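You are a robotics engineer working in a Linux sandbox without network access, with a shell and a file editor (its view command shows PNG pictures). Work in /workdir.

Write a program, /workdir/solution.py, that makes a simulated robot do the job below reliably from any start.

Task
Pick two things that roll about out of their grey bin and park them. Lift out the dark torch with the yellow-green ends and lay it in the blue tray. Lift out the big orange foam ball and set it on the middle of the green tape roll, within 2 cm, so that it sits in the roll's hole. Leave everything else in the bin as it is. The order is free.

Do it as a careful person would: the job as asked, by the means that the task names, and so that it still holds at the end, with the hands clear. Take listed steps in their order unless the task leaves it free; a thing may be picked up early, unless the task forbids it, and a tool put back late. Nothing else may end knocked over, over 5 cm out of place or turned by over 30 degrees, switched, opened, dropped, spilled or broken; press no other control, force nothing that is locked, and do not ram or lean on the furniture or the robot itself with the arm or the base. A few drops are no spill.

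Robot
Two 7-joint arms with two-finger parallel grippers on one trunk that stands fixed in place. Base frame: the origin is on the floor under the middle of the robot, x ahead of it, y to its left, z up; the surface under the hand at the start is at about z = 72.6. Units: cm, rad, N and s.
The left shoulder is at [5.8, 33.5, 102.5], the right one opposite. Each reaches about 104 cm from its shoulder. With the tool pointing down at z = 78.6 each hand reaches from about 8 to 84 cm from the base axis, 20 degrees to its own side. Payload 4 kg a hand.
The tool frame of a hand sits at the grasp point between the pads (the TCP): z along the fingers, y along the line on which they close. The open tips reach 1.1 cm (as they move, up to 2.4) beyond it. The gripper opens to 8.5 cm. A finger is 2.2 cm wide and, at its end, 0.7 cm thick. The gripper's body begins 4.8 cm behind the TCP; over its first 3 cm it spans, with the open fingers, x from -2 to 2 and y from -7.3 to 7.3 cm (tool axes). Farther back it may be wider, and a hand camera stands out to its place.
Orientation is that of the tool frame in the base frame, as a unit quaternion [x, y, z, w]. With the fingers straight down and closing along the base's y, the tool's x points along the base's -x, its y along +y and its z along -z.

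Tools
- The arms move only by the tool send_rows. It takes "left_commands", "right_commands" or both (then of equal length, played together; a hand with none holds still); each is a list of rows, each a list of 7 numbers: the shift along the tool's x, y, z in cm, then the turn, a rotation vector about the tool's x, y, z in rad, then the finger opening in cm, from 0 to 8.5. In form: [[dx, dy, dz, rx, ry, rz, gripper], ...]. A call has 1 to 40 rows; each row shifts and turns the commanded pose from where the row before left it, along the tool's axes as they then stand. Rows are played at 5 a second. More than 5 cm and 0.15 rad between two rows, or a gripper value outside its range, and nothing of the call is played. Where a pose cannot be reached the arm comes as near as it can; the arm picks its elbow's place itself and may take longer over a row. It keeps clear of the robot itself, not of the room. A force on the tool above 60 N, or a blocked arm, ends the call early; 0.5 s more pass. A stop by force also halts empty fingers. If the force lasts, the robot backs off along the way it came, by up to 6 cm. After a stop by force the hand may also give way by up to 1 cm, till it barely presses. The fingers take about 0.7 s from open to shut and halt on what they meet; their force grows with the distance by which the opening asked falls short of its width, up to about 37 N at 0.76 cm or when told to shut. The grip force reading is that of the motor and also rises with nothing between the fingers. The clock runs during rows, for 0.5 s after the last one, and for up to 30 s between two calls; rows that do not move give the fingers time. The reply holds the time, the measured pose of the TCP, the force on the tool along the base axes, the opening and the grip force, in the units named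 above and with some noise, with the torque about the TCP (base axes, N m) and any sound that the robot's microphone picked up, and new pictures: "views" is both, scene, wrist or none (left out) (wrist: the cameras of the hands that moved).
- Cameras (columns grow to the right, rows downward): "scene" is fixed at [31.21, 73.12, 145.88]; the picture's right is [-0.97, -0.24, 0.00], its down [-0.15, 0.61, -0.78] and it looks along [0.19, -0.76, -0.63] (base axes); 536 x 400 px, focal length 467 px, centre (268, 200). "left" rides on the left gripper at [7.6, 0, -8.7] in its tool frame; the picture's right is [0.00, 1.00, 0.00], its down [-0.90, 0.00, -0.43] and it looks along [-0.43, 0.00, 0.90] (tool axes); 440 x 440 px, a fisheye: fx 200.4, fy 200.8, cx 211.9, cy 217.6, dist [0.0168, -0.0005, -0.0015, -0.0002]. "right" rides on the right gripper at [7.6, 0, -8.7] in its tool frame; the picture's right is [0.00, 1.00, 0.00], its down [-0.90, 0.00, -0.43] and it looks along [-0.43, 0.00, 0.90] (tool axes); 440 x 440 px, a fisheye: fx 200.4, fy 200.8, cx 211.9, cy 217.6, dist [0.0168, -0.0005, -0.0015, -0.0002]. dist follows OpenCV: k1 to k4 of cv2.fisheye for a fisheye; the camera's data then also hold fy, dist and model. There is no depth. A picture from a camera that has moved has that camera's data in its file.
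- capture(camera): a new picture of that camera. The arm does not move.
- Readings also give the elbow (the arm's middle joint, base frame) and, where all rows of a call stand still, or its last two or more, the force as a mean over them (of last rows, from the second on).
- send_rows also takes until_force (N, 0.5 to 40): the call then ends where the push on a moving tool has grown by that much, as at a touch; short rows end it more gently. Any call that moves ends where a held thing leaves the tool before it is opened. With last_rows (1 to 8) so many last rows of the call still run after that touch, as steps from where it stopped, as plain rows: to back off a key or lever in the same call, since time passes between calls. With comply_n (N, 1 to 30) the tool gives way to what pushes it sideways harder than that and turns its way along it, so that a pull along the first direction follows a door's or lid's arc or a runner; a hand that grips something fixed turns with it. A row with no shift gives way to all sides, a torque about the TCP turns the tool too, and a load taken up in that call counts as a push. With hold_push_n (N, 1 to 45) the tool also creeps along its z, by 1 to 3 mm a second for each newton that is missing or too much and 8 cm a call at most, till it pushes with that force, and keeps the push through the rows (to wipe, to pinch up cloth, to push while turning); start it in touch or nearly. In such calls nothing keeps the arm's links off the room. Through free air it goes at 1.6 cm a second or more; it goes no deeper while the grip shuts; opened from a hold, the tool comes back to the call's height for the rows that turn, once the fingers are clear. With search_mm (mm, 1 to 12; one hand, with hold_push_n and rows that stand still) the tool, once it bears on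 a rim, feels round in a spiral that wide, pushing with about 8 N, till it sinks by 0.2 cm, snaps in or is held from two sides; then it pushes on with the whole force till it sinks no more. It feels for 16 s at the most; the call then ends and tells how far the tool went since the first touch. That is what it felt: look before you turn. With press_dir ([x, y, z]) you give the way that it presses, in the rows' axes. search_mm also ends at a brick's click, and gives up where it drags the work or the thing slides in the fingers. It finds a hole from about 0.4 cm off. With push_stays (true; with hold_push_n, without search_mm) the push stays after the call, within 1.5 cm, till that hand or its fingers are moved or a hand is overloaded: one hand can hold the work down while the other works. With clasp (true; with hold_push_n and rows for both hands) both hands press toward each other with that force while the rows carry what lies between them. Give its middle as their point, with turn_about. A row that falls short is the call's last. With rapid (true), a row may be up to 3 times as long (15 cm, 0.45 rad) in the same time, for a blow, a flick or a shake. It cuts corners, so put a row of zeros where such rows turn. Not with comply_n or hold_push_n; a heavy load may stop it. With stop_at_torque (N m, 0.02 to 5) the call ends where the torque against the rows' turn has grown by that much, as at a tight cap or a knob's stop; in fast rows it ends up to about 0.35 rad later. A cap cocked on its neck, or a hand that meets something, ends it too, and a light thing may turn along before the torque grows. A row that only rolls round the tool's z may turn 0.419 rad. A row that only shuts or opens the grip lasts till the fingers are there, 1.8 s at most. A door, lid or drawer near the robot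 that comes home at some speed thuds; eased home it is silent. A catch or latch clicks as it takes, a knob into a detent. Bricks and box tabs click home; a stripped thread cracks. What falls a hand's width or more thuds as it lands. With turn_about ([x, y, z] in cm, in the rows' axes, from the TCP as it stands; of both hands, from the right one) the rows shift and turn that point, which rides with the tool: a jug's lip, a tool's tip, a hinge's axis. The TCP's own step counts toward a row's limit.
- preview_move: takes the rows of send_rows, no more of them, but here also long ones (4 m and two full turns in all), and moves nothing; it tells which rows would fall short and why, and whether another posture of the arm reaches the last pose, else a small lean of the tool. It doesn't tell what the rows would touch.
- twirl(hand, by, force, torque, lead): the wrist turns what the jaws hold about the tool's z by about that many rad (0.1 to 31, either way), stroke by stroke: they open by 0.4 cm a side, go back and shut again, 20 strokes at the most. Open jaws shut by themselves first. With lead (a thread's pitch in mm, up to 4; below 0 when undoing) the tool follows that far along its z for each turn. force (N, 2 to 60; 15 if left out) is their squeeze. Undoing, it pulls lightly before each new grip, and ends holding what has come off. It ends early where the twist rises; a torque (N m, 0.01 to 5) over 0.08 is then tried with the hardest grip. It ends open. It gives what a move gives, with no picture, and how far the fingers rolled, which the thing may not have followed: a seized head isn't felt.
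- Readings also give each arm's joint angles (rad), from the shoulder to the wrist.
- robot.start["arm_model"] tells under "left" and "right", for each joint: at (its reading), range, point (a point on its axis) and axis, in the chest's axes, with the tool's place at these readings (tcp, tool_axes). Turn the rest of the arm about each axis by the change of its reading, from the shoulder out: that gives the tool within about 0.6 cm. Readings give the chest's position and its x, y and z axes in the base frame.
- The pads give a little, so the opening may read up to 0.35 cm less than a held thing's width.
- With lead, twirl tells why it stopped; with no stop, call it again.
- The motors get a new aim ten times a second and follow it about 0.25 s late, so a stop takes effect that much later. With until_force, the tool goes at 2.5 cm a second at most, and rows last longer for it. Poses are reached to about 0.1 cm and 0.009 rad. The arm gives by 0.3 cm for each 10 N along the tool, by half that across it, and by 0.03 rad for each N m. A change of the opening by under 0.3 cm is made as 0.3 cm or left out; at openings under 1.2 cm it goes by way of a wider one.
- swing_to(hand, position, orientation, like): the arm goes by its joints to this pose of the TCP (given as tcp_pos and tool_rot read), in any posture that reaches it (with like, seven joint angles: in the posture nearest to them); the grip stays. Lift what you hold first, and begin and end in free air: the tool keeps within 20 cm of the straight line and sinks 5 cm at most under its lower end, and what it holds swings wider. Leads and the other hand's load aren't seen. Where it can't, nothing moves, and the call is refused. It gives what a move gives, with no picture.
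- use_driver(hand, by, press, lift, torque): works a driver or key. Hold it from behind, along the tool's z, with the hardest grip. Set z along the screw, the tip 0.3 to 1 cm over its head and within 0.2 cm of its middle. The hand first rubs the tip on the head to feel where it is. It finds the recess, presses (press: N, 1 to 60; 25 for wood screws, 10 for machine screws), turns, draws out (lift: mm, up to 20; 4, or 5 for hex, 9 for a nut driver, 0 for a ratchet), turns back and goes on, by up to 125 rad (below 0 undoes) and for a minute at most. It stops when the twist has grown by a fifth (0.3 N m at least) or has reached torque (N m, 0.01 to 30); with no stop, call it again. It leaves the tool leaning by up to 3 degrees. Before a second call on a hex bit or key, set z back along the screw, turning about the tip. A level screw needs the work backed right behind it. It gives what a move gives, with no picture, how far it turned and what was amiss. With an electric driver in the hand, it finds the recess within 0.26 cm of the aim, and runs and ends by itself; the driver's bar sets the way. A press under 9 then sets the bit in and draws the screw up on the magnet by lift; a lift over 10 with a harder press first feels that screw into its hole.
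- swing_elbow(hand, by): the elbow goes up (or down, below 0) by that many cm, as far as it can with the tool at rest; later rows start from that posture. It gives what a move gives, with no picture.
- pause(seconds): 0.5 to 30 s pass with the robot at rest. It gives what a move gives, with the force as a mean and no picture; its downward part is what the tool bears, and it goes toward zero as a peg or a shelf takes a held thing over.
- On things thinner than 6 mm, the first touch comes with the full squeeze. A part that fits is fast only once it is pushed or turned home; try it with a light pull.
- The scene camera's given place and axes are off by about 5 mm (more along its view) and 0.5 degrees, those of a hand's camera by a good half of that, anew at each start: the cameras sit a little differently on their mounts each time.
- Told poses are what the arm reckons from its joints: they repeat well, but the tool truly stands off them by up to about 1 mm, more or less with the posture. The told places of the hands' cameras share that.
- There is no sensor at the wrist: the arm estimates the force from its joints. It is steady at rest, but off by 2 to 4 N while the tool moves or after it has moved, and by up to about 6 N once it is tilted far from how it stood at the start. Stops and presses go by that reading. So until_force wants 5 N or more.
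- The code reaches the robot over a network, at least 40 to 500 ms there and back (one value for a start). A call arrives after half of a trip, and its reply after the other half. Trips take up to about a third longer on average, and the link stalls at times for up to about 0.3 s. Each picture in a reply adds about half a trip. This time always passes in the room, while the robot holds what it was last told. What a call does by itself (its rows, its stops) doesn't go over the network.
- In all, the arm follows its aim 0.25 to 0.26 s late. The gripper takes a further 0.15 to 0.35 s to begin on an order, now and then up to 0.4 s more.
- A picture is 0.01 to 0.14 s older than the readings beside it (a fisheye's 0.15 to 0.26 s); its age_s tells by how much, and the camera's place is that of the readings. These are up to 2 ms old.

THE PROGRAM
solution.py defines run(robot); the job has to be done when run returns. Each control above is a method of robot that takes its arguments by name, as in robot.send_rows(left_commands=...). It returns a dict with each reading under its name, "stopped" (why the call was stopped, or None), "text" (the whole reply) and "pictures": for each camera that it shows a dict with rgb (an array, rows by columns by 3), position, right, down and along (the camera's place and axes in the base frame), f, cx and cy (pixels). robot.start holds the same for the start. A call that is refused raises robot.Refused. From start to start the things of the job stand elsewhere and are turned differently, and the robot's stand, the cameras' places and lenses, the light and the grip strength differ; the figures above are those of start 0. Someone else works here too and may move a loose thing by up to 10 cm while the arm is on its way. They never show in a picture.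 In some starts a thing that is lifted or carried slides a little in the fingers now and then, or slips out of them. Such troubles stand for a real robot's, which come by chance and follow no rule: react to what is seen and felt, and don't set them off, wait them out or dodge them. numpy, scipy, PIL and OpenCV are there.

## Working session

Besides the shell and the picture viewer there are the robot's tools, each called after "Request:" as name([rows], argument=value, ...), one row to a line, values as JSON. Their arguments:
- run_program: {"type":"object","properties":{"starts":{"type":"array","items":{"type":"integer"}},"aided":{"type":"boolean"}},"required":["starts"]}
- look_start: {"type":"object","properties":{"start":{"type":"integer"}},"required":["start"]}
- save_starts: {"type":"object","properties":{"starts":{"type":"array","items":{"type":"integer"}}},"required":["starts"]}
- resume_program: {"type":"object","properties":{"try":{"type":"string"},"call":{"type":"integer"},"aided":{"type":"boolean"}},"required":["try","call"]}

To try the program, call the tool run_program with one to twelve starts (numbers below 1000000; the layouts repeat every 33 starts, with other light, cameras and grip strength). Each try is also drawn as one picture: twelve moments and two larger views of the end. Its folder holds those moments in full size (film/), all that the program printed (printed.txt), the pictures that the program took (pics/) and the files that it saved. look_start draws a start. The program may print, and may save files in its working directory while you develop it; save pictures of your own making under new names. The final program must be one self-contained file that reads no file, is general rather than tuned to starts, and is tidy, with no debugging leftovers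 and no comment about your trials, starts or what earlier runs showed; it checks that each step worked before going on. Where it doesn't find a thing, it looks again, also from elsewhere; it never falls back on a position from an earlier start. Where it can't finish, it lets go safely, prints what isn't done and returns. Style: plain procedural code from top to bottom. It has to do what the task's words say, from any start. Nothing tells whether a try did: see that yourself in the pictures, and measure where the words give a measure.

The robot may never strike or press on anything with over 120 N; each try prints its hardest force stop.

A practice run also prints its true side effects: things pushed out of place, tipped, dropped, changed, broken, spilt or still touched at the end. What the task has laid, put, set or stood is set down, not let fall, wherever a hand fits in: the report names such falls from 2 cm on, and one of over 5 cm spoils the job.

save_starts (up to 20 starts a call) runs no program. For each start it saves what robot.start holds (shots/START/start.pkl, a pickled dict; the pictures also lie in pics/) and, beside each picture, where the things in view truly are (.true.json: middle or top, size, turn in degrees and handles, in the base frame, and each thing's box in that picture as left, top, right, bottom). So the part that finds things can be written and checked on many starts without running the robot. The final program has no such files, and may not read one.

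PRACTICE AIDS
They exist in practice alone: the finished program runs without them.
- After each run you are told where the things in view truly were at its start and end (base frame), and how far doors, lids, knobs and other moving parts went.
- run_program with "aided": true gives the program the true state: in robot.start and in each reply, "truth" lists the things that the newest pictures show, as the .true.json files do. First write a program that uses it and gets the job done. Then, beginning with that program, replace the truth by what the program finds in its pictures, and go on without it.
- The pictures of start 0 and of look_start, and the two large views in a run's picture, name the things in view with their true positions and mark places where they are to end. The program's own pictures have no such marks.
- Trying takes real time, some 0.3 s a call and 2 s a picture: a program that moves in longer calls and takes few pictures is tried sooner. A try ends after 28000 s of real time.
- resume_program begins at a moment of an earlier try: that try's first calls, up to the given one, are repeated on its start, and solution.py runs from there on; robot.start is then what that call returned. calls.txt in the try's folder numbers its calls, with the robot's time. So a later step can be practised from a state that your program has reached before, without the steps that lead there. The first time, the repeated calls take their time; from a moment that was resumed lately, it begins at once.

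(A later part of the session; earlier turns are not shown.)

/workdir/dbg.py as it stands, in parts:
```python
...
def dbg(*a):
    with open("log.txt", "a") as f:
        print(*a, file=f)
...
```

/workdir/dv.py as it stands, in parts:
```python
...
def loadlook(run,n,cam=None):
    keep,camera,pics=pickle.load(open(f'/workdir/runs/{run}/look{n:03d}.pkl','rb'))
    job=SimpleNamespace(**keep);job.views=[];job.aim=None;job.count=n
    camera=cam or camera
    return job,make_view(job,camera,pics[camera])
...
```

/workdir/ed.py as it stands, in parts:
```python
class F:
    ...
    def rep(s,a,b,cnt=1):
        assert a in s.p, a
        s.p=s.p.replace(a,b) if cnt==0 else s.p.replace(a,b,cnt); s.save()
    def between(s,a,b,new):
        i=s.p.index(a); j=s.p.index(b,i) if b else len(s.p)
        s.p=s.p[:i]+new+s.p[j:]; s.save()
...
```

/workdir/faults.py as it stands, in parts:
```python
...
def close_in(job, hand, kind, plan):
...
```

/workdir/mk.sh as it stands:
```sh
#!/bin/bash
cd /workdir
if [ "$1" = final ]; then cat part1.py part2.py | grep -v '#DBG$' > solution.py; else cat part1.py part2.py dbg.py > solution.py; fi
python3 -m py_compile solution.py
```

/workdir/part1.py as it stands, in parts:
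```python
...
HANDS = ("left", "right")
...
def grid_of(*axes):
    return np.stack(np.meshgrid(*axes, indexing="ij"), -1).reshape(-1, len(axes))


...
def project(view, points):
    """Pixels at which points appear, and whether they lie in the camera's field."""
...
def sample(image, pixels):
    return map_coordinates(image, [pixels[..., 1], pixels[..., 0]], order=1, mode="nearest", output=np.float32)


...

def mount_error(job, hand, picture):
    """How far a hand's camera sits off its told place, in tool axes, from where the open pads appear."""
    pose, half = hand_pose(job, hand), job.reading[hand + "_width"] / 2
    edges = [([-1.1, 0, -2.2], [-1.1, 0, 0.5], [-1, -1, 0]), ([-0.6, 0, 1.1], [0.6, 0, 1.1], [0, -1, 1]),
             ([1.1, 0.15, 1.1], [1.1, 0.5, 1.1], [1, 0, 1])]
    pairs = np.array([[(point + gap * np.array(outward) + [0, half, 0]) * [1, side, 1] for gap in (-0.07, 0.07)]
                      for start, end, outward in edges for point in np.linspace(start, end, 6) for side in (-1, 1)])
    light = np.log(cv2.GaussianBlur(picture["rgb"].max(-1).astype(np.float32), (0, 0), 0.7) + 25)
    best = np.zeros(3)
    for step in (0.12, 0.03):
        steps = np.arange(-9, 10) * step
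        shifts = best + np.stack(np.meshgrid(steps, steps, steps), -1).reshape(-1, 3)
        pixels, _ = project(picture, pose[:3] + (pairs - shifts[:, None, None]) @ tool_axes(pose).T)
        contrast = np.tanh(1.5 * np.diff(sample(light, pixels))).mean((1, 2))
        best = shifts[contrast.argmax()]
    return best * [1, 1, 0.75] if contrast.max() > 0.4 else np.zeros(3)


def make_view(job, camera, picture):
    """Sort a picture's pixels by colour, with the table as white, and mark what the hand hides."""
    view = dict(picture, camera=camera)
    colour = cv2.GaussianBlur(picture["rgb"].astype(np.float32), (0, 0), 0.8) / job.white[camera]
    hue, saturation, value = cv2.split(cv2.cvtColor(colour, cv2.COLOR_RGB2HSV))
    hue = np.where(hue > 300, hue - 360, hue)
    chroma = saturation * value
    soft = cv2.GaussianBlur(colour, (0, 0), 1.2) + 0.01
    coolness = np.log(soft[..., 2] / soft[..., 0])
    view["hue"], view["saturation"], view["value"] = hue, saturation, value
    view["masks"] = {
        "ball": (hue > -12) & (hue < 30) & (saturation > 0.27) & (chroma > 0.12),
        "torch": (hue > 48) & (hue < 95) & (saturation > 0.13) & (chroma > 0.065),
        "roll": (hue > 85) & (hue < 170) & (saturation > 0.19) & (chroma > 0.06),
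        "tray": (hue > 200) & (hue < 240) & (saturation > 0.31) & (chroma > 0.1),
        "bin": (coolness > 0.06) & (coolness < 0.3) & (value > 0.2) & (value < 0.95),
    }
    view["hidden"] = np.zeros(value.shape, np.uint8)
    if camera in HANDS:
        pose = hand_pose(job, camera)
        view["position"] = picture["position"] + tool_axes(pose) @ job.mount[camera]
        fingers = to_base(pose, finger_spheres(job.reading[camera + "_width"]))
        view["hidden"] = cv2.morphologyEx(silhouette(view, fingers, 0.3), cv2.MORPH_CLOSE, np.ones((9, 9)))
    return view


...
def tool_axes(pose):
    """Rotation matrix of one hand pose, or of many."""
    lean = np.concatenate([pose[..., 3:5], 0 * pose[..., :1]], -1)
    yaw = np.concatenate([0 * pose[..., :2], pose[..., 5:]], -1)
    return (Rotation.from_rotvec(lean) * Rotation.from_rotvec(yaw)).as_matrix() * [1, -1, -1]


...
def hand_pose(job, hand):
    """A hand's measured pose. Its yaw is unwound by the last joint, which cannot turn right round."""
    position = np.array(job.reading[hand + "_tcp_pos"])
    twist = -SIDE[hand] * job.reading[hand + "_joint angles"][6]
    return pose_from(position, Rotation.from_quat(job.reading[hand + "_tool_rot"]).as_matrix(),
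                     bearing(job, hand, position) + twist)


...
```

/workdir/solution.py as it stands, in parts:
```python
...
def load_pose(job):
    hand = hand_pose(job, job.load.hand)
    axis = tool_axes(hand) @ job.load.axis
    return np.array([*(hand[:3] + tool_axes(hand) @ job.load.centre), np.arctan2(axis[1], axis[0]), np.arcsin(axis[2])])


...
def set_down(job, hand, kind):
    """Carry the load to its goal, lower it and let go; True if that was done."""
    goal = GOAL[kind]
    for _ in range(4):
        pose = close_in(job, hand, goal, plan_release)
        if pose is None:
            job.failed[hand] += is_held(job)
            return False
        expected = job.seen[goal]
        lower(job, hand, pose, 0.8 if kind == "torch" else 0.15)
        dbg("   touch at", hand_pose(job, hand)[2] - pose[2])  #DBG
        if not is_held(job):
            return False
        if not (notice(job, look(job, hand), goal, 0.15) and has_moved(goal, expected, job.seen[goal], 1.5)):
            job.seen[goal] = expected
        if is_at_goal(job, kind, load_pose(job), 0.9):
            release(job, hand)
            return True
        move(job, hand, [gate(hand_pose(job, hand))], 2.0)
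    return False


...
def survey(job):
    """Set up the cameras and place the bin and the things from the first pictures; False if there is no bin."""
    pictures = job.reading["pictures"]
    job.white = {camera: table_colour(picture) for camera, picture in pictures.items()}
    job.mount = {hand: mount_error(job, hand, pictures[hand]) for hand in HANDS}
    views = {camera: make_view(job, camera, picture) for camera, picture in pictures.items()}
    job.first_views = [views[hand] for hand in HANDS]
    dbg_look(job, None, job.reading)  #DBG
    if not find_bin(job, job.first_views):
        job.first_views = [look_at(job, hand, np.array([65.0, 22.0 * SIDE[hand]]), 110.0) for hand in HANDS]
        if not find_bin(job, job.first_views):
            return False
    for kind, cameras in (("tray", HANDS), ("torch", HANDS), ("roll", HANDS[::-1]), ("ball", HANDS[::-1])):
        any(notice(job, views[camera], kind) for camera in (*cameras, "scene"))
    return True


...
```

```bash
cd /workdir; grep -nE "button|thud|FAULT|attempt|plan torch|click|heard" runs/015_start142/log.txt | cut -c1-200; tail -30 runs/015_start142/log.txt | cut -c1-200
```

```text
12:   button -0.35000000000000003 0.0044483887
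13:   plan torch [66.57 18.08 76.18 -0.   -0.04 -0.07] cost 1.38 opening 6.0 reach 61.4
17:   button -0.35000000000000003 0.037263524
18:   plan torch [67.9  18.07 76.25 -0.   -0.04 -0.07] cost 0.35 opening 6.0 reach 62.7
28:FAULT drop from 12.18621584942322
29:t42 l [67.65 18.12 89.27 -0.   -0.04 -0.07] F [0.6, 0.7, -1.8] w 1.95 0.1 heard: thud
30:attempt failed
35:   button -0.30000000000000004 0.010669319
36:   plan torch [67.44 17.7  76.18 -0.01 -0.04 -0.16] cost 1.24 opening 6.0 reach 62.3
40:   button -0.35000000000000003 0.034120966
41:   plan torch [68.76 17.56 76.25 -0.01 -0.04 -0.15] cost 0.22 opening 6.0 reach 63.6
96:attempt failed
107:   button -0.4 0.011316253
108:   plan torch [67.14 17.9  76.18 -0.01 -0.04 -0.17] cost 1.30 opening 6.0 reach 61.9
111:   button -0.35000000000000003 0.038554035
112:   plan torch [68.48 17.66 76.25 -0.01 -0.04 -0.17] cost 0.22 opening 6.0 reach 63.4
168:attempt failed
180:   button -0.35000000000000003 0.0016673207
181:   plan torch [66.79 17.98 76.18 -0.01 -0.04 -0.18] cost 1.33 opening 6.0 reach 61.6
184:   button -0.30000000000000004 0.035938907
185:   plan torch [68.13 17.75 76.25 -0.01 -0.04 -0.17] cost 0.24 opening 6.0 reach 63.0
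241:attempt failed
252:   button -0.35000000000000003 0.008068316
253:   plan torch [66.47 18.06 76.18 -0.01 -0.04 -0.18] cost 1.35 opening 6.0 reach 61.2
256:   button -0.35000000000000003 0.035213728
257:   plan torch [67.77 17.84 76.25 -0.01 -0.04 -0.18] cost 0.25 opening 6.0 reach 62.6
268:attempt failed
273:   button -0.30000000000000004 -0.002332306
274:   plan torch [63.39  7.41 76.18 -0.01 -0.04 -0.37] cost 1.25 opening 6.0 reach 61.8
278:   button -0.65 -0.007781385
279:   plan torch [63.4   7.47 76.19 -0.01 -0.04 -0.37] cost 1.20 opening 6.0 reach 61.8
284:t426 l [63.69  7.43 77.22 -0.01 -0.04 -0.37] F [-2.4, 0.4, 4.2] w 3.81 42.6 heard: click
313:attempt failed
317:   button -0.8 -0.00792513
318:   plan torch [32.21 36.97 75.47 -0.15  0.05  1.25] cost 5.33 opening 6.0 reach 29.3
321:   button -0.7000000000000001 -0.0015381261
322:   plan torch [31.22 37.47 75.49 -0.15  0.05  1.25] cost 5.57 opening 6.0 reach 28.6
   #80 left tray [32.35 37.18 76.    1.45  0.  ] (0.64, 0.83, 1.0) truth [30.8, 36.7, 74.0] -7.0
   plan tray [31.78 36.41 75.13 -0.12  0.09  0.93] cost 1.41 opening 6.0 reach 29.6
t501 l [33.35 38.51 92.97 -0.12  0.09  0.92] F [0.6, -0.9, -2.3] w 3.69 42.2
   in hand [-0.29  0.02 -0.03  0.    0.01] 0.89 0.97 pose [33.64 39.3  92.41  0.92  0.05] truth [33.0, 38.1, 91.9] 53.0
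   #81 left tray [30.92 37.86 76.    1.45  0.  ] (0.59, 0.85, 1.0) truth [30.8, 36.7, 74.0] -7.0
   plan tray [30.43 37.22 75.17 -0.12  0.09  0.92] cost 1.06 opening 6.0 reach 28.7
t507 l [31.03 37.98 81.58 -0.12  0.09  0.92] F [0.0, -0.9, -3.3] w 3.69 42.3
   in hand [-0.21  0.2   0.01 -0.    0.  ] 0.89 0.97 pose [31.31 38.82 81.03  0.92  0.04] truth [30.8, 37.6, 80.5] 53.0
   #82 left tray [31.72 37.92 76.    1.45  0.  ] (0.73, 0.73, 1.0) truth [30.8, 36.7, 74.0] -7.0
t513 l [31.37 37.4  75.84 -0.12  0.09  0.93] F [0.3, -0.6, -1.4] w 3.69 42.2 stopped in row 22 (left hand): the force on the tool changed by as much as was asked; the commanded pose now lies on the ro
   move left to [31.21 37.26 74.35 -0.12  0.09  0.92] miss [ 0.16  0.14  1.49 -0.    0.    0.  ]
   touch at 0.6857588475117353
   in hand [-0.4   0.1  -0.04 -0.02 -0.03] 0.86 0.97 pose [31.47 38.17 75.24  0.91  0.01] truth [31.1, 37.0, 74.8] 53.0
   #83 left tray [31.82 38.   76.    1.45  0.  ] (0.57, 0.75, 1.0) truth [30.8, 36.7, 74.0] -7.0
t516 l [31.35 37.39 75.81 -0.12  0.09  0.93] F [0.8, -0.8, -1.3] w 6.03 0.0
t518 l [31.86 37.98 80.74 -0.12  0.09  0.93] F [-0.1, -0.7, -0.5] w 6.03 0.1
t520 l [32.91 39.51 93.   -0.12  0.09  0.93] F [-0.7, -0.9, -1.7] w 6.03 0.0
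t524 l [30.03 37.94 93.98 -0.01  0.    0.1 ] F [0.6, -1.0, -1.2] w 6.03 0.1
   #84 left torch [32.15 37.57 74.61  0.92  0.04] (1.0, 0.92, 1.0) truth [31.0, 37.0, 74.7] 53.0
   #84 left tray None  truth [30.8, 36.7, 74.0] -7.0
t527 l [29.92 51.94 94.   -0.    0.    0.33] F [0.8, -0.2, -0.7] w 6.03 0.0
   #85 left torch [31.9  37.12 74.62  0.91  0.04] (1.0, 0.78, 1.0) truth [31.0, 37.0, 74.7] 53.0
   #85 left tray [32.01 37.14 76.    1.45  0.  ] (0.95, 0.77, 1.0) truth [30.8, 36.7, 74.0] -7.0
t530 l [30.05 37.14 94.    0.   -0.    0.09] F [0.6, 0.2, -0.9] w 6.03 0.0
   #86 left torch [32.19 37.65 74.61  0.92  0.04] (1.0, 0.92, 1.0) truth [31.0, 37.0, 74.7] 53.0
   #86 left tray None  truth [30.8, 36.7, 74.0] -7.0
t533 l [30.05 51.15 94.07  0.    0.    0.32] F [0.4, -1.7, -1.8] w 6.03 0.1
   #87 left torch [31.94 37.17 74.62  0.92  0.04] (1.0, 0.81, 1.0) truth [31.0, 37.0, 74.7] 53.0
   #87 left tray [32.03 37.12 76.    1.45  0.  ] (0.95, 0.75, 1.0) truth [30.8, 36.7, 74.0] -7.0
t536 l [ 38.06  54.99 101.96  -0.01  -0.     0.31] F [-0.4, -1.3, -0.8] w 6.03 0.2
```

```bash
cd /workdir; cat ed.py; cat > e.py <<'EOF'
from ed import F
f=F('part1.py')
f.between('def mount_error(job, hand, picture):','def make_view(', '''def update_mount(job, hand, picture):
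    """Work out how far a hand's camera sits off its told place, in tool axes, from where the open pads appear.

    A pad does not show against a dark thing, so the hand's first few pictures count together.
    """
    if job.reading[hand + "_width"] < 8.3 or len(job.pad_pictures[hand]) == 3:
        return
    job.pad_pictures[hand].append(np.log(cv2.GaussianBlur(picture["rgb"].max(-1).astype(np.float32), (0, 0), 0.7) + 25))
    pose, half = hand_pose(job, hand), job.reading[hand + "_width"] / 2
    edges = [([-1.1, 0, -2.2], [-1.1, 0, 0.5], [-1, -1, 0]), ([-0.6, 0, 1.1], [0.6, 0, 1.1], [0, -1, 1]),
             ([1.1, 0.15, 1.1], [1.1, 0.5, 1.1], [1, 0, 1])]
    pairs = np.array([[(point + gap * np.array(outward) + [0, half, 0]) * [1, side, 1] for gap in (-0.07, 0.07)]
                      for start, end, outward in edges for point in np.linspace(start, end, 6) for side in (-1, 1)])
    best = np.zeros(3)
    for step in (0.12, 0.03):
        shifts = best + grid_of(*[np.arange(-9, 10) * step] * 3)
        pixels, _ = project(picture, pose[:3] + (pairs - shifts[:, None, None]) @ tool_axes(pose).T)
        contrast = np.tanh(1.5 * np.diff([sample(light, pixels) for light in job.pad_pictures[hand]])).mean((0, 2, 3))
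        best = shifts[(contrast - 0.08 * (shifts ** 2).sum(1)).argmax()]
    job.mount[hand] = best * [1, 1, 0.75] if contrast.max() > 0.4 else np.zeros(3)
    dbg("   mount", hand, best, contrast.max())  #DBG


''')
f.rep('''        pose = hand_pose(job, camera)
        view["position"]''','''        update_mount(job, camera, picture)
        pose = hand_pose(job, camera)
        view["position"]''')
f=F('part2.py')
f.rep('''    job.mount = {hand: mount_error(job, hand, pictures[hand]) for hand in HANDS}
''','''    job.mount = {hand: np.zeros(3) for hand in HANDS}
    job.pad_pictures = {hand: [] for hand in HANDS}
''')
f.rep('''    for _ in range(4):
        pose = close_in(job, hand, goal, plan_release)''','''    for leeway in (0.9, 0.9, 1.3, 1.3 if kind == "ball" else 1.8):
        pose = close_in(job, hand, goal, plan_release)''')
f.rep('''load_pose(job), 0.9):''','''load_pose(job), leeway):''')
EOF
python3 e.py; grep -n "def make_view" -B4 part1.py; sed -i 's/job.views=\[\];/job.views=[];job.pad_pictures={h:[0,0,0] for h in HANDS};/' dv.py; ./mk.sh; grep -n "mount_error" *.py | grep -v "_v[12]"
```

```text
class F:
    def __init__(s,n): s.n=n; s.p=open(n).read()
    def rep(s,a,b,cnt=1):
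        assert a in s.p, a
        s.p=s.p.replace(a,b) if cnt==0 else s.p.replace(a,b,cnt); s.save()
    def between(s,a,b,new):
        i=s.p.index(a); j=s.p.index(b,i) if b else len(s.p)
        s.p=s.p[:i]+new+s.p[j:]; s.save()
    def save(s): open(s.n,'w').write(s.p)
193-    job.mount[hand] = best * [1, 1, 0.75] if contrast.max() > 0.4 else np.zeros(3)
194-    dbg("   mount", hand, best, contrast.max())  #DBG
195-
196-
197:def make_view(job, camera, picture):
e.py:3:f.between('def mount_error(job, hand, picture):','def make_view(', '''def update_mount(job, hand, picture):
e.py:32:f.rep('''    job.mount = {hand: mount_error(job, hand, pictures[hand]) for hand in HANDS}
tcal.py:2:def mount_error(job, hand, picture):
tcal.py:23:        p=dict(d['pictures'][c]);sh,con=mount_error(job,c,p);S.append(sh)
tvis.py:7:    job.mount={h:mount_error(job,h,d["pictures"][h]) for h in HANDS}
```

Request:
run_program(starts=[142,165,166,168,170,172,174,177,179,181,184,186], aided=true)

```text
start 142: the program ran to its end; ended at 142 s after 78 calls; force stops 0; side effects: none; picture: runs/016_start142/film.png
truly, at the start (base frame, cm): torch middle [65.7, 18.0, 75.3], turned -4.0 degrees; sorting tray middle [31.1, 36.8, 74.0], turned -7.0 degrees; big foam ball middle [83.6, -15.1, 76.3], turned 132.0 degrees; insulating tape middle [34.4, 4.8, 72.9], turned 7.0 degrees; toy block middle [53.4, 18.2, 74.5], turned -62.0 degrees; pill bottle lid middle [53.3, 9.5, 77.7], turned 110.0 degrees; pill bottle middle [53.3, 9.5, 75.5], turned 110.0 degrees; stacking cup middle [57.0, -13.0, 75.1], turned -90.0 degrees; small eraser middle [78.4, 20.3, 73.7], turned -86.0 degrees; sleeved eraser middle [61.5, -1.5, 73.6], turned -40.0 degrees; small pale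 toy block middle [81.7, 20.1, 74.3], turned -82.0 degrees
truly, at the end (base frame, cm): torch middle [31.1, 36.6, 74.7], turned 73.0 degrees; sorting tray middle [31.1, 36.8, 74.0], turned -7.0 degrees; big foam ball middle [34.4, 4.8, 76.7], turned -177.0 degrees; insulating tape middle [34.4, 4.8, 72.9], turned 7.0 degrees; torch button middle [32.4, 38.6, 76.7], slid to -0.0 (shut 0.0, open 0.2); clip box middle [50.5, -57.2, 73.3], turned -10.0 degrees; long toy block middle [53.0, -49.0, 73.5], turned -65.0 degrees; kitchen scale tare button middle [51.4, -77.0, 73.9], slid to -0.0 (shut 0.0, open 0.2); kitchen scale middle [60.0, -71.5, 72.9], turned -90.0 degrees; checker board middle [67.5, -50.0, 72.5], turned -86.0 degrees
truly, parts that move: kitchen scale tare button slides from 0 (shut) to 2 (open) mm: -0 at the start, -0 to -0 on the way, -0 at the end; tape measure tab slides from 0 (shut) to 110 (open) mm: -0 at the start, -0 to -0 on the way, -0 at the end; torch button slides from 0 (shut) to 2 (open) mm: -0 at the start, -0 to -0 on the way, -0 at the end; peg jaw turns from 0 (shut) to 22 (open) degrees: -0 at the start, -0 to -0 on the way, -0 at the end
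Done: the torch is in the blue tray.
Done: the ball is in the hole of the green tape roll.

start 165: the program ran to its end; ended at 185 s after 91 calls; force stops 0; side effects: none; picture: runs/016_start165/film.png
truly, at the start (base frame, cm): torch middle [70.7, 18.0, 75.3], turned -4.0 degrees; sorting tray middle [34.3, 12.3, 74.0], turned -105.0 degrees; big foam ball middle [83.9, -18.1, 76.3], turned -6.0 degrees; insulating tape middle [42.6, -9.7, 72.9], turned -45.0 degrees; toy block middle [58.4, 18.2, 74.5], turned -62.0 degrees; pill bottle lid middle [58.3, 9.5, 77.7], turned 110.0 degrees; stacking cup middle [62.0, -13.0, 75.1], turned -90.0 degrees; pill bottle middle [58.3, 9.5, 75.5], turned 110.0 degrees; long toy block middle [58.0, -49.0, 73.5], turned -65.0 degrees; long toy block middle [72.5, -14.5, 74.5], turned -75.0 degrees; sleeved eraser middle [66.5, -1.5, 73.6], turned -40.0 degrees; clip box middle [55.5, -57.2, 73.3], turned -10.0 degrees
truly, at the end (base frame, cm): torch middle [34.1, 12.1, 74.7], turned -25.0 degrees; sorting tray middle [34.3, 12.3, 74.0], turned -105.0 degrees; big foam ball middle [42.6, -9.6, 76.7], turned -51.0 degrees; insulating tape middle [42.6, -9.6, 72.9], turned -45.0 degrees; clip box middle [55.5, -57.2, 73.3], turned -10.0 degrees; long toy block middle [58.0, -49.0, 73.5], turned -65.0 degrees; kitchen scale tare button middle [56.4, -77.0, 73.9], slid to -0.0 (shut 0.0, open 0.2); kitchen scale middle [65.0, -71.5, 72.9], turned -90.0 degrees
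truly, parts that move: kitchen scale tare button slides from 0 (shut) to 2 (open) mm: -0 at the start, -0 to -0 on the way, -0 at the end; tape measure tab slides from 0 (shut) to 110 (open) mm: -0 at the start, -0 to -0 on the way, -0 at the end; torch button slides from 0 (shut) to 2 (open) mm: -0 at the start, -0 to -0 on the way, -0 at the end; peg jaw turns from 0 (shut) to 22 (open) degrees: -0 at the start, -0 to -0 on the way, -0 at the end
Done: the torch is in the blue tray.
Done: the ball is in the hole of the green tape roll.

start 166: the program ran to its end; ended at 135 s after 78 calls; force stops 0; side effects: none; picture: runs/016_start166/film.png
truly, at the start (base frame, cm): torch middle [70.7, 18.0, 75.3], turned -4.0 degrees; sorting tray middle [35.7, 25.4, 74.0], turned 179.0 degrees; big foam ball middle [91.8, -15.4, 76.3], turned 54.0 degrees; insulating tape middle [43.4, -30.5, 72.9], turned 76.0 degrees; stacking cup middle [62.0, -13.0, 75.1], turned -90.0 degrees; pill bottle lid middle [58.3, 9.5, 77.7], turned 110.0 degrees; toy block middle [58.4, 18.2, 74.5], turned -62.0 degrees; pill bottle middle [58.3, 9.5, 75.5], turned 110.0 degrees; long toy block middle [72.5, -14.5, 74.5], turned -75.0 degrees; long toy block middle [58.0, -49.0, 73.5], turned -65.0 degrees; sleeved eraser middle [66.5, -1.5, 73.6], turned -40.0 degrees; clip box middle [55.5, -57.2, 73.3], turned -10.0 degrees; marker cap middle [78.9, -7.2, 73.9], turned 158.0 degrees; checker board middle [72.5, -50.0, 72.5], turned -86.0 degrees
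truly, at the end (base frame, cm): torch middle [35.8, 25.6, 74.7], turned -71.0 degrees; sorting tray middle [35.8, 25.5, 74.0], turned 179.0 degrees; big foam ball middle [43.4, -30.5, 76.7], turned 77.0 degrees; insulating tape middle [43.4, -30.5, 72.9], turned 76.0 degrees; clip box middle [55.5, -57.2, 73.3], turned -10.0 degrees; long toy block middle [58.0, -49.0, 73.5], turned -65.0 degrees; kitchen scale tare button middle [56.4, -77.0, 73.9], slid to -0.0 (shut 0.0, open 0.2); torch button middle [36.0, 23.3, 76.7], slid to -0.0 (shut 0.0, open 0.2); kitchen scale middle [65.0, -71.5, 72.9], turned -90.0 degrees
truly, parts that move: kitchen scale tare button slides from 0 (shut) to 2 (open) mm: -0 at the start, -0 to -0 on the way, -0 at the end; torch button slides from 0 (shut) to 2 (open) mm: -0 at the start, -0 to -0 on the way, -0 at the end; tape measure tab slides from 0 (shut) to 110 (open) mm: -0 at the start, -0 to -0 on the way, -0 at the end; peg jaw turns from 0 (shut) to 22 (open) degrees: -0 at the start, -0 to -0 on the way, -0 at the end
Done: the torch is in the blue tray.
Done: the ball is in the hole of the green tape roll.

start 168: the program ran to its end; ended at 184 s after 112 calls; force stops 0; side effects: none; picture: runs/016_start168/film.png
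truly, at the start (base frame, cm): torch middle [70.7, 18.0, 75.3], turned -4.0 degrees; sorting tray middle [35.4, 19.6, 74.0], turned 20.0 degrees; big foam ball middle [86.3, -13.7, 76.3], turned -119.0 degrees; insulating tape middle [41.1, -26.0, 72.9], turned 53.0 degrees; pill bottle lid middle [58.3, 9.5, 77.7], turned 110.0 degrees; toy block middle [58.4, 18.2, 74.5], turned -62.0 degrees; stacking cup middle [62.0, -13.0, 75.1], turned -90.0 degrees; pill bottle middle [58.3, 9.5, 75.5], turned 110.0 degrees; long toy block middle [58.0, -49.0, 73.5], turned -65.0 degrees; long toy block middle [72.5, -14.5, 74.5], turned -75.0 degrees; torch button middle [72.8, 17.2, 77.3], slid to -0.0 (shut 0.0, open 0.2); checker board middle [72.5, -50.0, 72.5], turned -86.0 degrees; sleeved eraser middle [66.5, -1.5, 73.6], turned -40.0 degrees; clip box middle [55.5, -57.2, 73.3], turned -10.0 degrees; marker cap middle [78.9, -7.2, 73.9], turned 158.0 degrees; small eraser middle [83.4, 20.3, 73.7], turned -86.0 degrees
truly, at the end (base frame, cm): torch middle [35.5, 19.9, 74.7], turned -60.0 degrees; sorting tray middle [35.4, 19.6, 74.0], turned 20.0 degrees; big foam ball middle [41.1, -25.9, 76.7], turned -117.0 degrees; insulating tape middle [41.1, -25.9, 72.9], turned 53.0 degrees; clip box middle [55.5, -57.2, 73.3], turned -10.0 degrees; long toy block middle [58.0, -49.0, 73.5], turned -65.0 degrees; kitchen scale tare button middle [56.4, -77.0, 73.9], slid to -0.0 (shut 0.0, open 0.2); kitchen scale middle [65.0, -71.5, 72.9], turned -90.0 degrees
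truly, parts that move: torch button slides from 0 (shut) to 2 (open) mm: -0 at the start, -0 to -0 on the way, -0 at the end; kitchen scale tare button slides from 0 (shut) to 2 (open) mm: -0 at the start, -0 to -0 on the way, -0 at the end; tape measure tab slides from 0 (shut) to 110 (open) mm: -0 at the start, -0 to -0 on the way, -0 at the end; peg jaw turns from 0 (shut) to 22 (open) degrees: -0 at the start, -0 to -0 on the way, -0 at the end
The torch is not in the fingers.
The torch is not in the fingers.
Done: the torch is in the blue tray.
Done: the ball is in the hole of the green tape roll.

start 170: the program ran to its end; ended at 138 s after 78 calls; force stops 0; side effects: none; picture: runs/016_start170/film.png
truly, at the start (base frame, cm): torch middle [70.7, 23.0, 75.3], turned -4.0 degrees; sorting tray middle [35.5, 30.2, 74.0], turned -158.0 degrees; big foam ball middle [85.9, -12.4, 76.3], turned 6.0 degrees; insulating tape middle [41.2, -25.9, 72.9], turned -3.0 degrees; toy block middle [58.4, 23.2, 74.5], turned -62.0 degrees; pill bottle lid middle [58.3, 14.5, 77.7], turned 110.0 degrees; pill bottle middle [58.3, 14.5, 75.5], turned 110.0 degrees; stacking cup middle [62.0, -8.0, 75.1], turned -90.0 degrees; long toy block middle [72.5, -9.5, 74.5], turned -75.0 degrees; long toy block middle [58.0, -44.0, 73.5], turned -65.0 degrees; sleeved eraser middle [66.5, 3.5, 73.6], turned -40.0 degrees; marker cap middle [78.9, -2.2, 73.9], turned 158.0 degrees; small eraser middle [83.4, 25.3, 73.7], turned -86.0 degrees; clip box middle [55.5, -52.2, 73.3], turned -10.0 degrees; checker board middle [72.5, -45.0, 72.5], turned -86.0 degrees; small pale toy block middle [86.7, 25.1, 74.3], turned -82.0 degrees
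truly, at the end (base frame, cm): torch middle [35.4, 30.2, 74.7], turned -59.0 degrees; sorting tray middle [35.5, 30.2, 74.0], turned -158.0 degrees; big foam ball middle [41.2, -25.9, 76.7], turned -67.0 degrees; insulating tape middle [41.2, -25.9, 72.9], turned -3.0 degrees; clip box middle [55.5, -52.2, 73.3], turned -10.0 degrees; long toy block middle [58.0, -44.0, 73.5], turned -65.0 degrees; torch button middle [36.0, 28.0, 76.7], slid to -0.0 (shut 0.0, open 0.2); kitchen scale tare button middle [56.4, -72.0, 73.9], slid to -0.0 (shut 0.0, open 0.2); kitchen scale middle [65.0, -66.5, 72.9], turned -90.0 degrees
truly, parts that move: kitchen scale tare button slides from 0 (shut) to 2 (open) mm: -0 at the start, -0 to -0 on the way, -0 at the end; tape measure tab slides from 0 (shut) to 110 (open) mm: -0 at the start, -0 to -0 on the way, -0 at the end; torch button slides from 0 (shut) to 2 (open) mm: -0 at the start, -0 to -0 on the way, -0 at the end; peg jaw turns from 0 (shut) to 22 (open) degrees: -0 at the start, -0 to -0 on the way, -0 at the end
Done: the torch is in the blue tray.
Done: the ball is in the hole of the green tape roll.

start 172: the program ran to its end; ended at 139 s after 78 calls; force stops 0; side effects: none; picture: runs/016_start172/film.png
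truly, at the start (base frame, cm): torch middle [70.7, 23.0, 75.3], turned -4.0 degrees; sorting tray middle [38.5, 16.5, 74.0], turned 100.0 degrees; big foam ball middle [89.1, -12.8, 76.3], turned -179.0 degrees; insulating tape middle [47.5, -24.6, 72.9], turned 50.0 degrees; stacking cup middle [62.0, -8.0, 75.1], turned -90.0 degrees; long toy block middle [72.5, -9.5, 74.5], turned -75.0 degrees; long toy block middle [58.0, -44.0, 73.5], turned -65.0 degrees; sleeved eraser middle [66.5, 3.5, 73.6], turned -40.0 degrees; eraser middle [61.2, 92.4, 73.8], turned -10.0 degrees; clip box middle [55.5, -52.2, 73.3], turned -10.0 degrees; pill bottle lid middle [58.3, 14.5, 77.7], turned 110.0 degrees; felt pen cap middle [57.7, 97.3, 73.7], turned 172.0 degrees; checker board middle [72.5, -45.0, 72.5], turned -86.0 degrees; marker cap middle [78.9, -2.2, 73.9], turned 158.0 degrees; pill bottle middle [58.3, 14.5, 75.5], turned 110.0 degrees
truly, at the end (base frame, cm): torch middle [36.5, 16.4, 74.7], turned -30.0 degrees; sorting tray middle [38.5, 16.5, 74.0], turned 100.0 degrees; big foam ball middle [47.4, -24.5, 76.7], turned 173.0 degrees; insulating tape middle [47.4, -24.5, 72.9], turned 50.0 degrees; clip box middle [55.5, -52.2, 73.3], turned -10.0 degrees; long toy block middle [58.0, -44.0, 73.5], turned -65.0 degrees; kitchen scale tare button middle [56.4, -72.0, 73.9], slid to -0.0 (shut 0.0, open 0.2); kitchen scale middle [65.0, -66.5, 72.9], turned -90.0 degrees
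truly, parts that move: kitchen scale tare button slides from 0 (shut) to 2 (open) mm: -0 at the start, -0 to -0 on the way, -0 at the end; tape measure tab slides from 0 (shut) to 110 (open) mm: -0 at the start, -0 to -0 on the way, -0 at the end; torch button slides from 0 (shut) to 2 (open) mm: -0 at the start, -0 to -0 on the way, -0 at the end; peg jaw turns from 0 (shut) to 22 (open) degrees: -0 at the start, -0 to -0 on the way, -0 at the end
Done: the torch is in the blue tray.
Done: the ball is in the hole of the green tape roll.

start 174: the program ran to its end; ended at 170 s after 82 calls; force stops 0; side effects: none; picture: runs/016_start174/film.png
truly, at the start (base frame, cm): torch middle [70.7, 23.0, 75.3], turned -4.0 degrees; sorting tray middle [34.3, 18.8, 74.0], turned 70.0 degrees; big foam ball middle [92.0, -11.8, 76.3], turned -141.0 degrees; insulating tape middle [42.6, -10.7, 72.9], turned 119.0 degrees; pill bottle lid middle [58.3, 14.5, 77.7], turned 110.0 degrees; stacking cup middle [62.0, -8.0, 75.1], turned -90.0 degrees; toy block middle [58.4, 23.2, 74.5], turned -62.0 degrees; pill bottle middle [58.3, 14.5, 75.5], turned 110.0 degrees; long toy block middle [72.5, -9.5, 74.5], turned -75.0 degrees; sleeved eraser middle [66.5, 3.5, 73.6], turned -40.0 degrees; long toy block middle [58.0, -44.0, 73.5], turned -65.0 degrees; marker cap middle [78.9, -2.2, 73.9], turned 158.0 degrees
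truly, at the end (base frame, cm): torch middle [34.3, 18.7, 74.7], turned -20.0 degrees; sorting tray middle [34.3, 18.8, 74.0], turned 70.0 degrees; big foam ball middle [42.5, -10.7, 76.7], turned -161.0 degrees; insulating tape middle [42.5, -10.7, 72.9], turned 119.0 degrees; clip box middle [55.5, -52.2, 73.3], turned -10.0 degrees; long toy block middle [58.0, -44.0, 73.5], turned -65.0 degrees; kitchen scale tare button middle [56.4, -72.0, 73.9], slid to -0.0 (shut 0.0, open 0.2); kitchen scale middle [65.0, -66.5, 72.9], turned -90.0 degrees
truly, parts that move: kitchen scale tare button slides from 0 (shut) to 2 (open) mm: -0 at the start, -0 to -0 on the way, -0 at the end; torch button slides from 0 (shut) to 2 (open) mm: -0 at the start, -0 to -0 on the way, -0 at the end; tape measure tab slides from 0 (shut) to 110 (open) mm: -0 at the start, -0 to -0 on the way, -0 at the end; peg jaw turns from 0 (shut) to 22 (open) degrees: -0 at the start, -0 to -0 on the way, -0 at the end
Done: the torch is in the blue tray.
Done: the ball is in the hole of the green tape roll.

start 177: the program ran to its end; ended at 158 s after 78 calls; force stops 0; side effects: none; picture: runs/016_start177/film.png
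truly, at the start (base frame, cm): torch middle [65.7, 18.0, 75.3], turned -4.0 degrees; sorting tray middle [31.5, 28.3, 74.0], turned 83.0 degrees; big foam ball middle [81.7, -15.5, 76.3], turned -63.0 degrees; insulating tape middle [38.8, -7.8, 72.9], turned 75.0 degrees; stacking cup middle [57.0, -13.0, 75.1], turned -90.0 degrees; pill bottle lid middle [53.3, 9.5, 77.7], turned 110.0 degrees; toy block middle [53.4, 18.2, 74.5], turned -62.0 degrees; pill bottle middle [53.3, 9.5, 75.5], turned 110.0 degrees; long toy block middle [67.5, -14.5, 74.5], turned -75.0 degrees; sleeved eraser middle [61.5, -1.5, 73.6], turned -40.0 degrees; marker cap middle [73.9, -7.2, 73.9], turned 158.0 degrees; marker middle [75.9, -2.5, 73.7], turned 158.0 degrees; small eraser middle [78.4, 20.3, 73.7], turned -86.0 degrees; small pale toy block middle [81.7, 20.1, 74.3], turned -82.0 degrees; tape measure middle [81.6, 11.9, 74.9], turned -10.0 degrees
truly, at the end (base frame, cm): torch middle [31.5, 28.1, 74.7], turned -47.0 degrees; sorting tray middle [31.5, 28.3, 74.0], turned 83.0 degrees; big foam ball middle [38.8, -7.8, 76.7], turned -39.0 degrees; insulating tape middle [38.8, -7.8, 72.9], turned 75.0 degrees; clip box middle [50.5, -57.2, 73.3], turned -10.0 degrees; long toy block middle [53.0, -49.0, 73.5], turned -65.0 degrees; kitchen scale tare button middle [51.4, -77.0, 73.9], slid to -0.0 (shut 0.0, open 0.2); torch button middle [32.5, 26.1, 76.7], slid to -0.0 (shut 0.0, open 0.2); kitchen scale middle [60.0, -71.5, 72.9], turned -90.0 degrees; checker board middle [67.5, -50.0, 72.5], turned -86.0 degrees
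truly, parts that move: kitchen scale tare button slides from 0 (shut) to 2 (open) mm: -0 at the start, -0 to -0 on the way, -0 at the end; torch button slides from 0 (shut) to 2 (open) mm: -0 at the start, -0 to -0 on the way, -0 at the end; tape measure tab slides from 0 (shut) to 110 (open) mm: -0 at the start, -0 to -0 on the way, -0 at the end; peg jaw turns from 0 (shut) to 22 (open) degrees: -0 at the start, -0 to -0 on the way, -0 at the end
Done: the torch is in the blue tray.
Done: the ball is in the hole of the green tape roll.

start 179: the program ran to its end; ended at 150 s after 78 calls; force stops 0; side effects: none; picture: runs/016_start179/film.png
truly, at the start (base frame, cm): torch middle [65.7, 23.0, 75.3], turned -4.0 degrees; sorting tray middle [34.1, 12.1, 74.0], turned -12.0 degrees; big foam ball middle [86.2, -11.4, 76.3], turned -81.0 degrees; insulating tape middle [42.5, -28.8, 72.9], turned -151.0 degrees; stacking cup middle [57.0, -8.0, 75.1], turned -90.0 degrees; long toy block middle [67.5, -9.5, 74.5], turned -75.0 degrees; pill bottle lid middle [53.3, 14.5, 77.7], turned 110.0 degrees; long toy block middle [53.0, -44.0, 73.5], turned -65.0 degrees; pill bottle middle [53.3, 14.5, 75.5], turned 110.0 degrees; toy block middle [53.4, 23.2, 74.5], turned -62.0 degrees; sleeved eraser middle [61.5, 3.5, 73.6], turned -40.0 degrees; marker cap middle [73.9, -2.2, 73.9], turned 158.0 degrees; checker board middle [67.5, -45.0, 72.5], turned -86.0 degrees; clip box middle [50.5, -52.2, 73.3], turned -10.0 degrees; torch button middle [67.8, 22.2, 77.3], slid to -0.0 (shut 0.0, open 0.2); marker middle [75.9, 2.5, 73.7], turned 158.0 degrees
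truly, at the end (base frame, cm): torch middle [34.1, 12.0, 74.7], turned -92.0 degrees; sorting tray middle [34.1, 12.1, 74.0], turned -12.0 degrees; big foam ball middle [42.4, -28.7, 76.7], turned -91.0 degrees; insulating tape middle [42.4, -28.7, 72.9], turned -150.0 degrees; clip box middle [50.5, -52.2, 73.3], turned -10.0 degrees; long toy block middle [53.0, -44.0, 73.5], turned -65.0 degrees; kitchen scale tare button middle [51.4, -72.0, 73.9], slid to -0.0 (shut 0.0, open 0.2); kitchen scale middle [60.0, -66.5, 72.9], turned -90.0 degrees; checker board middle [67.5, -45.0, 72.5], turned -86.0 degrees; toy block middle [53.4, 23.2, 74.5], turned -62.0 degrees
truly, parts that move: torch button slides from 0 (shut) to 2 (open) mm: -0 at the start, -0 to -0 on the way, -0 at the end; kitchen scale tare button slides from 0 (shut) to 2 (open) mm: -0 at the start, -0 to -0 on the way, -0 at the end; tape measure tab slides from 0 (shut) to 110 (open) mm: -0 at the start, -0 to -0 on the way, -0 at the end; peg jaw turns from 0 (shut) to 22 (open) degrees: -0 at the start, -0 to -0 on the way, -0 at the end
Done: the torch is in the blue tray.
Done: the ball is in the hole of the green tape roll.

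start 181: the program ran to its end; ended at 135 s after 78 calls; force stops 0; side effects: none; picture: runs/016_start181/film.png
truly, at the start (base frame, cm): torch middle [65.7, 18.0, 75.3], turned -4.0 degrees; sorting tray middle [32.8, 25.5, 74.0], turned 27.0 degrees; big foam ball middle [80.3, -15.5, 76.3], turned 16.0 degrees; insulating tape middle [40.5, -12.4, 72.9], turned 92.0 degrees; stacking cup middle [57.0, -13.0, 75.1], turned -90.0 degrees; long toy block middle [67.5, -14.5, 74.5], turned -75.0 degrees; toy block middle [53.4, 18.2, 74.5], turned -62.0 degrees; sleeved eraser middle [61.5, -1.5, 73.6], turned -40.0 degrees; pill bottle lid middle [53.3, 9.5, 77.7], turned 110.0 degrees; torch button middle [67.8, 17.2, 77.3], slid to -0.0 (shut 0.0, open 0.2); pill bottle middle [53.3, 9.5, 75.5], turned 110.0 degrees; marker cap middle [73.9, -7.2, 73.9], turned 158.0 degrees; long toy block middle [53.0, -49.0, 73.5], turned -65.0 degrees; marker middle [75.9, -2.5, 73.7], turned 158.0 degrees; checker board middle [67.5, -50.0, 72.5], turned -86.0 degrees; small eraser middle [78.4, 20.3, 73.7], turned -86.0 degrees
truly, at the end (base frame, cm): torch middle [32.5, 25.4, 74.7], turned -53.0 degrees; sorting tray middle [32.8, 25.5, 74.0], turned 27.0 degrees; big foam ball middle [40.5, -12.5, 76.7], turned -24.0 degrees; insulating tape middle [40.5, -12.5, 72.9], turned 92.0 degrees; clip box middle [50.5, -57.2, 73.3], turned -10.0 degrees; long toy block middle [53.0, -49.0, 73.5], turned -65.0 degrees; kitchen scale tare button middle [51.4, -77.0, 73.9], slid to -0.0 (shut 0.0, open 0.2); kitchen scale middle [60.0, -71.5, 72.9], turned -90.0 degrees; torch button middle [33.4, 23.2, 76.7], slid to -0.0 (shut 0.0, open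 0.2); checker board middle [67.5, -50.0, 72.5], turned -86.0 degrees
truly, parts that move: torch button slides from 0 (shut) to 2 (open) mm: -0 at the start, -0 to -0 on the way, -0 at the end; kitchen scale tare button slides from 0 (shut) to 2 (open) mm: -0 at the start, -0 to -0 on the way, -0 at the end; tape measure tab slides from 0 (shut) to 110 (open) mm: -0 at the start, -0 to -0 on the way, -0 at the end; peg jaw turns from 0 (shut) to 22 (open) degrees: -0 at the start, -0 to -0 on the way, -0 at the end
Done: the torch is in the blue tray.
Done: the ball is in the hole of the green tape roll.

start 184: the program ran to its end; ended at 137 s after 78 calls; force stops 0; side effects: none; picture: runs/016_start184/film.png
truly, at the start (base frame, cm): torch middle [70.7, 23.0, 75.3], turned -4.0 degrees; sorting tray middle [35.9, 17.4, 74.0], turned -152.0 degrees; big foam ball middle [86.7, -9.2, 76.3], turned 20.0 degrees; insulating tape middle [45.6, -6.3, 72.9], turned 17.0 degrees; pill bottle lid middle [58.3, 14.5, 77.7], turned 110.0 degrees; stacking cup middle [62.0, -8.0, 75.1], turned -90.0 degrees; pill bottle middle [58.3, 14.5, 75.5], turned 110.0 degrees; toy block middle [58.4, 23.2, 74.5], turned -62.0 degrees; sleeved eraser middle [66.5, 3.5, 73.6], turned -40.0 degrees; long toy block middle [72.5, -9.5, 74.5], turned -75.0 degrees; torch button middle [72.8, 22.2, 77.3], slid to -0.0 (shut 0.0, open 0.2)
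truly, at the end (base frame, cm): torch middle [35.9, 17.1, 74.7], turned -52.0 degrees; sorting tray middle [35.9, 17.4, 74.0], turned -152.0 degrees; big foam ball middle [45.7, -6.4, 76.7], turned 24.0 degrees; insulating tape middle [45.7, -6.4, 72.9], turned 17.0 degrees; clip box middle [55.5, -52.2, 73.3], turned -10.0 degrees; long toy block middle [58.0, -44.0, 73.5], turned -65.0 degrees; kitchen scale tare button middle [56.4, -72.0, 73.9], slid to -0.0 (shut 0.0, open 0.2); kitchen scale middle [65.0, -66.5, 72.9], turned -90.0 degrees
truly, parts that move: torch button slides from 0 (shut) to 2 (open) mm: -0 at the start, -0 to -0 on the way, -0 at the end; kitchen scale tare button slides from 0 (shut) to 2 (open) mm: -0 at the start, -0 to -0 on the way, -0 at the end; tape measure tab slides from 0 (shut) to 110 (open) mm: -0 at the start, -0 to -0 on the way, -0 at the end; peg jaw turns from 0 (shut) to 22 (open) degrees: -0 at the start, -0 to -0 on the way, -0 at the end
Done: the torch is in the blue tray.
Done: the ball is in the hole of the green tape roll.

start 186: the program ran to its end; ended at 155 s after 78 calls; force stops 0; side effects: none; picture: runs/016_start186/film.png
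truly, at the start (base frame, cm): torch middle [65.7, 23.0, 75.3], turned -4.0 degrees; sorting tray middle [33.5, 38.1, 74.0], turned -67.0 degrees; big foam ball middle [76.2, -10.2, 76.3], turned -162.0 degrees; insulating tape middle [22.7, 0.9, 72.9], turned 41.0 degrees; toy block middle [53.4, 23.2, 74.5], turned -62.0 degrees; pill bottle lid middle [53.3, 14.5, 77.7], turned 110.0 degrees; pill bottle middle [53.3, 14.5, 75.5], turned 110.0 degrees; torch button middle [67.8, 22.2, 77.3], slid to -0.0 (shut 0.0, open 0.2); stacking cup middle [57.0, -8.0, 75.1], turned -90.0 degrees; long toy block middle [67.5, -9.5, 74.5], turned -75.0 degrees; sleeved eraser middle [61.5, 3.5, 73.6], turned -40.0 degrees; small eraser middle [78.4, 25.3, 73.7], turned -86.0 degrees
truly, at the end (base frame, cm): torch middle [33.4, 38.0, 74.7], turned 43.0 degrees; sorting tray middle [33.5, 38.1, 74.0], turned -67.0 degrees; big foam ball middle [22.7, 0.9, 76.7], turned -131.0 degrees; insulating tape middle [22.7, 0.9, 72.9], turned 41.0 degrees; torch button middle [35.4, 39.1, 76.7], slid to -0.0 (shut 0.0, open 0.2); clip box middle [50.5, -52.2, 73.3], turned -10.0 degrees; long toy block middle [53.0, -44.0, 73.5], turned -65.0 degrees; kitchen scale tare button middle [51.4, -72.0, 73.9], slid to -0.0 (shut 0.0, open 0.2); kitchen scale middle [60.0, -66.5, 72.9], turned -90.0 degrees; checker board middle [67.5, -45.0, 72.5], turned -86.0 degrees; toy block middle [53.4, 23.2, 74.5], turned -62.0 degrees
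truly, parts that move: torch button slides from 0 (shut) to 2 (open) mm: -0 at the start, -0 to -0 on the way, -0 at the end; kitchen scale tare button slides from 0 (shut) to 2 (open) mm: -0 at the start, -0 to -0 on the way, -0 at the end; tape measure tab slides from 0 (shut) to 110 (open) mm: -0 at the start, -0 to -0 on the way, -0 at the end; peg jaw turns from 0 (shut) to 22 (open) degrees: -0 at the start, -0 to -0 on the way, -0 at the end
Done: the torch is in the blue tray.
Done: the ball is in the hole of the green tape roll.
```

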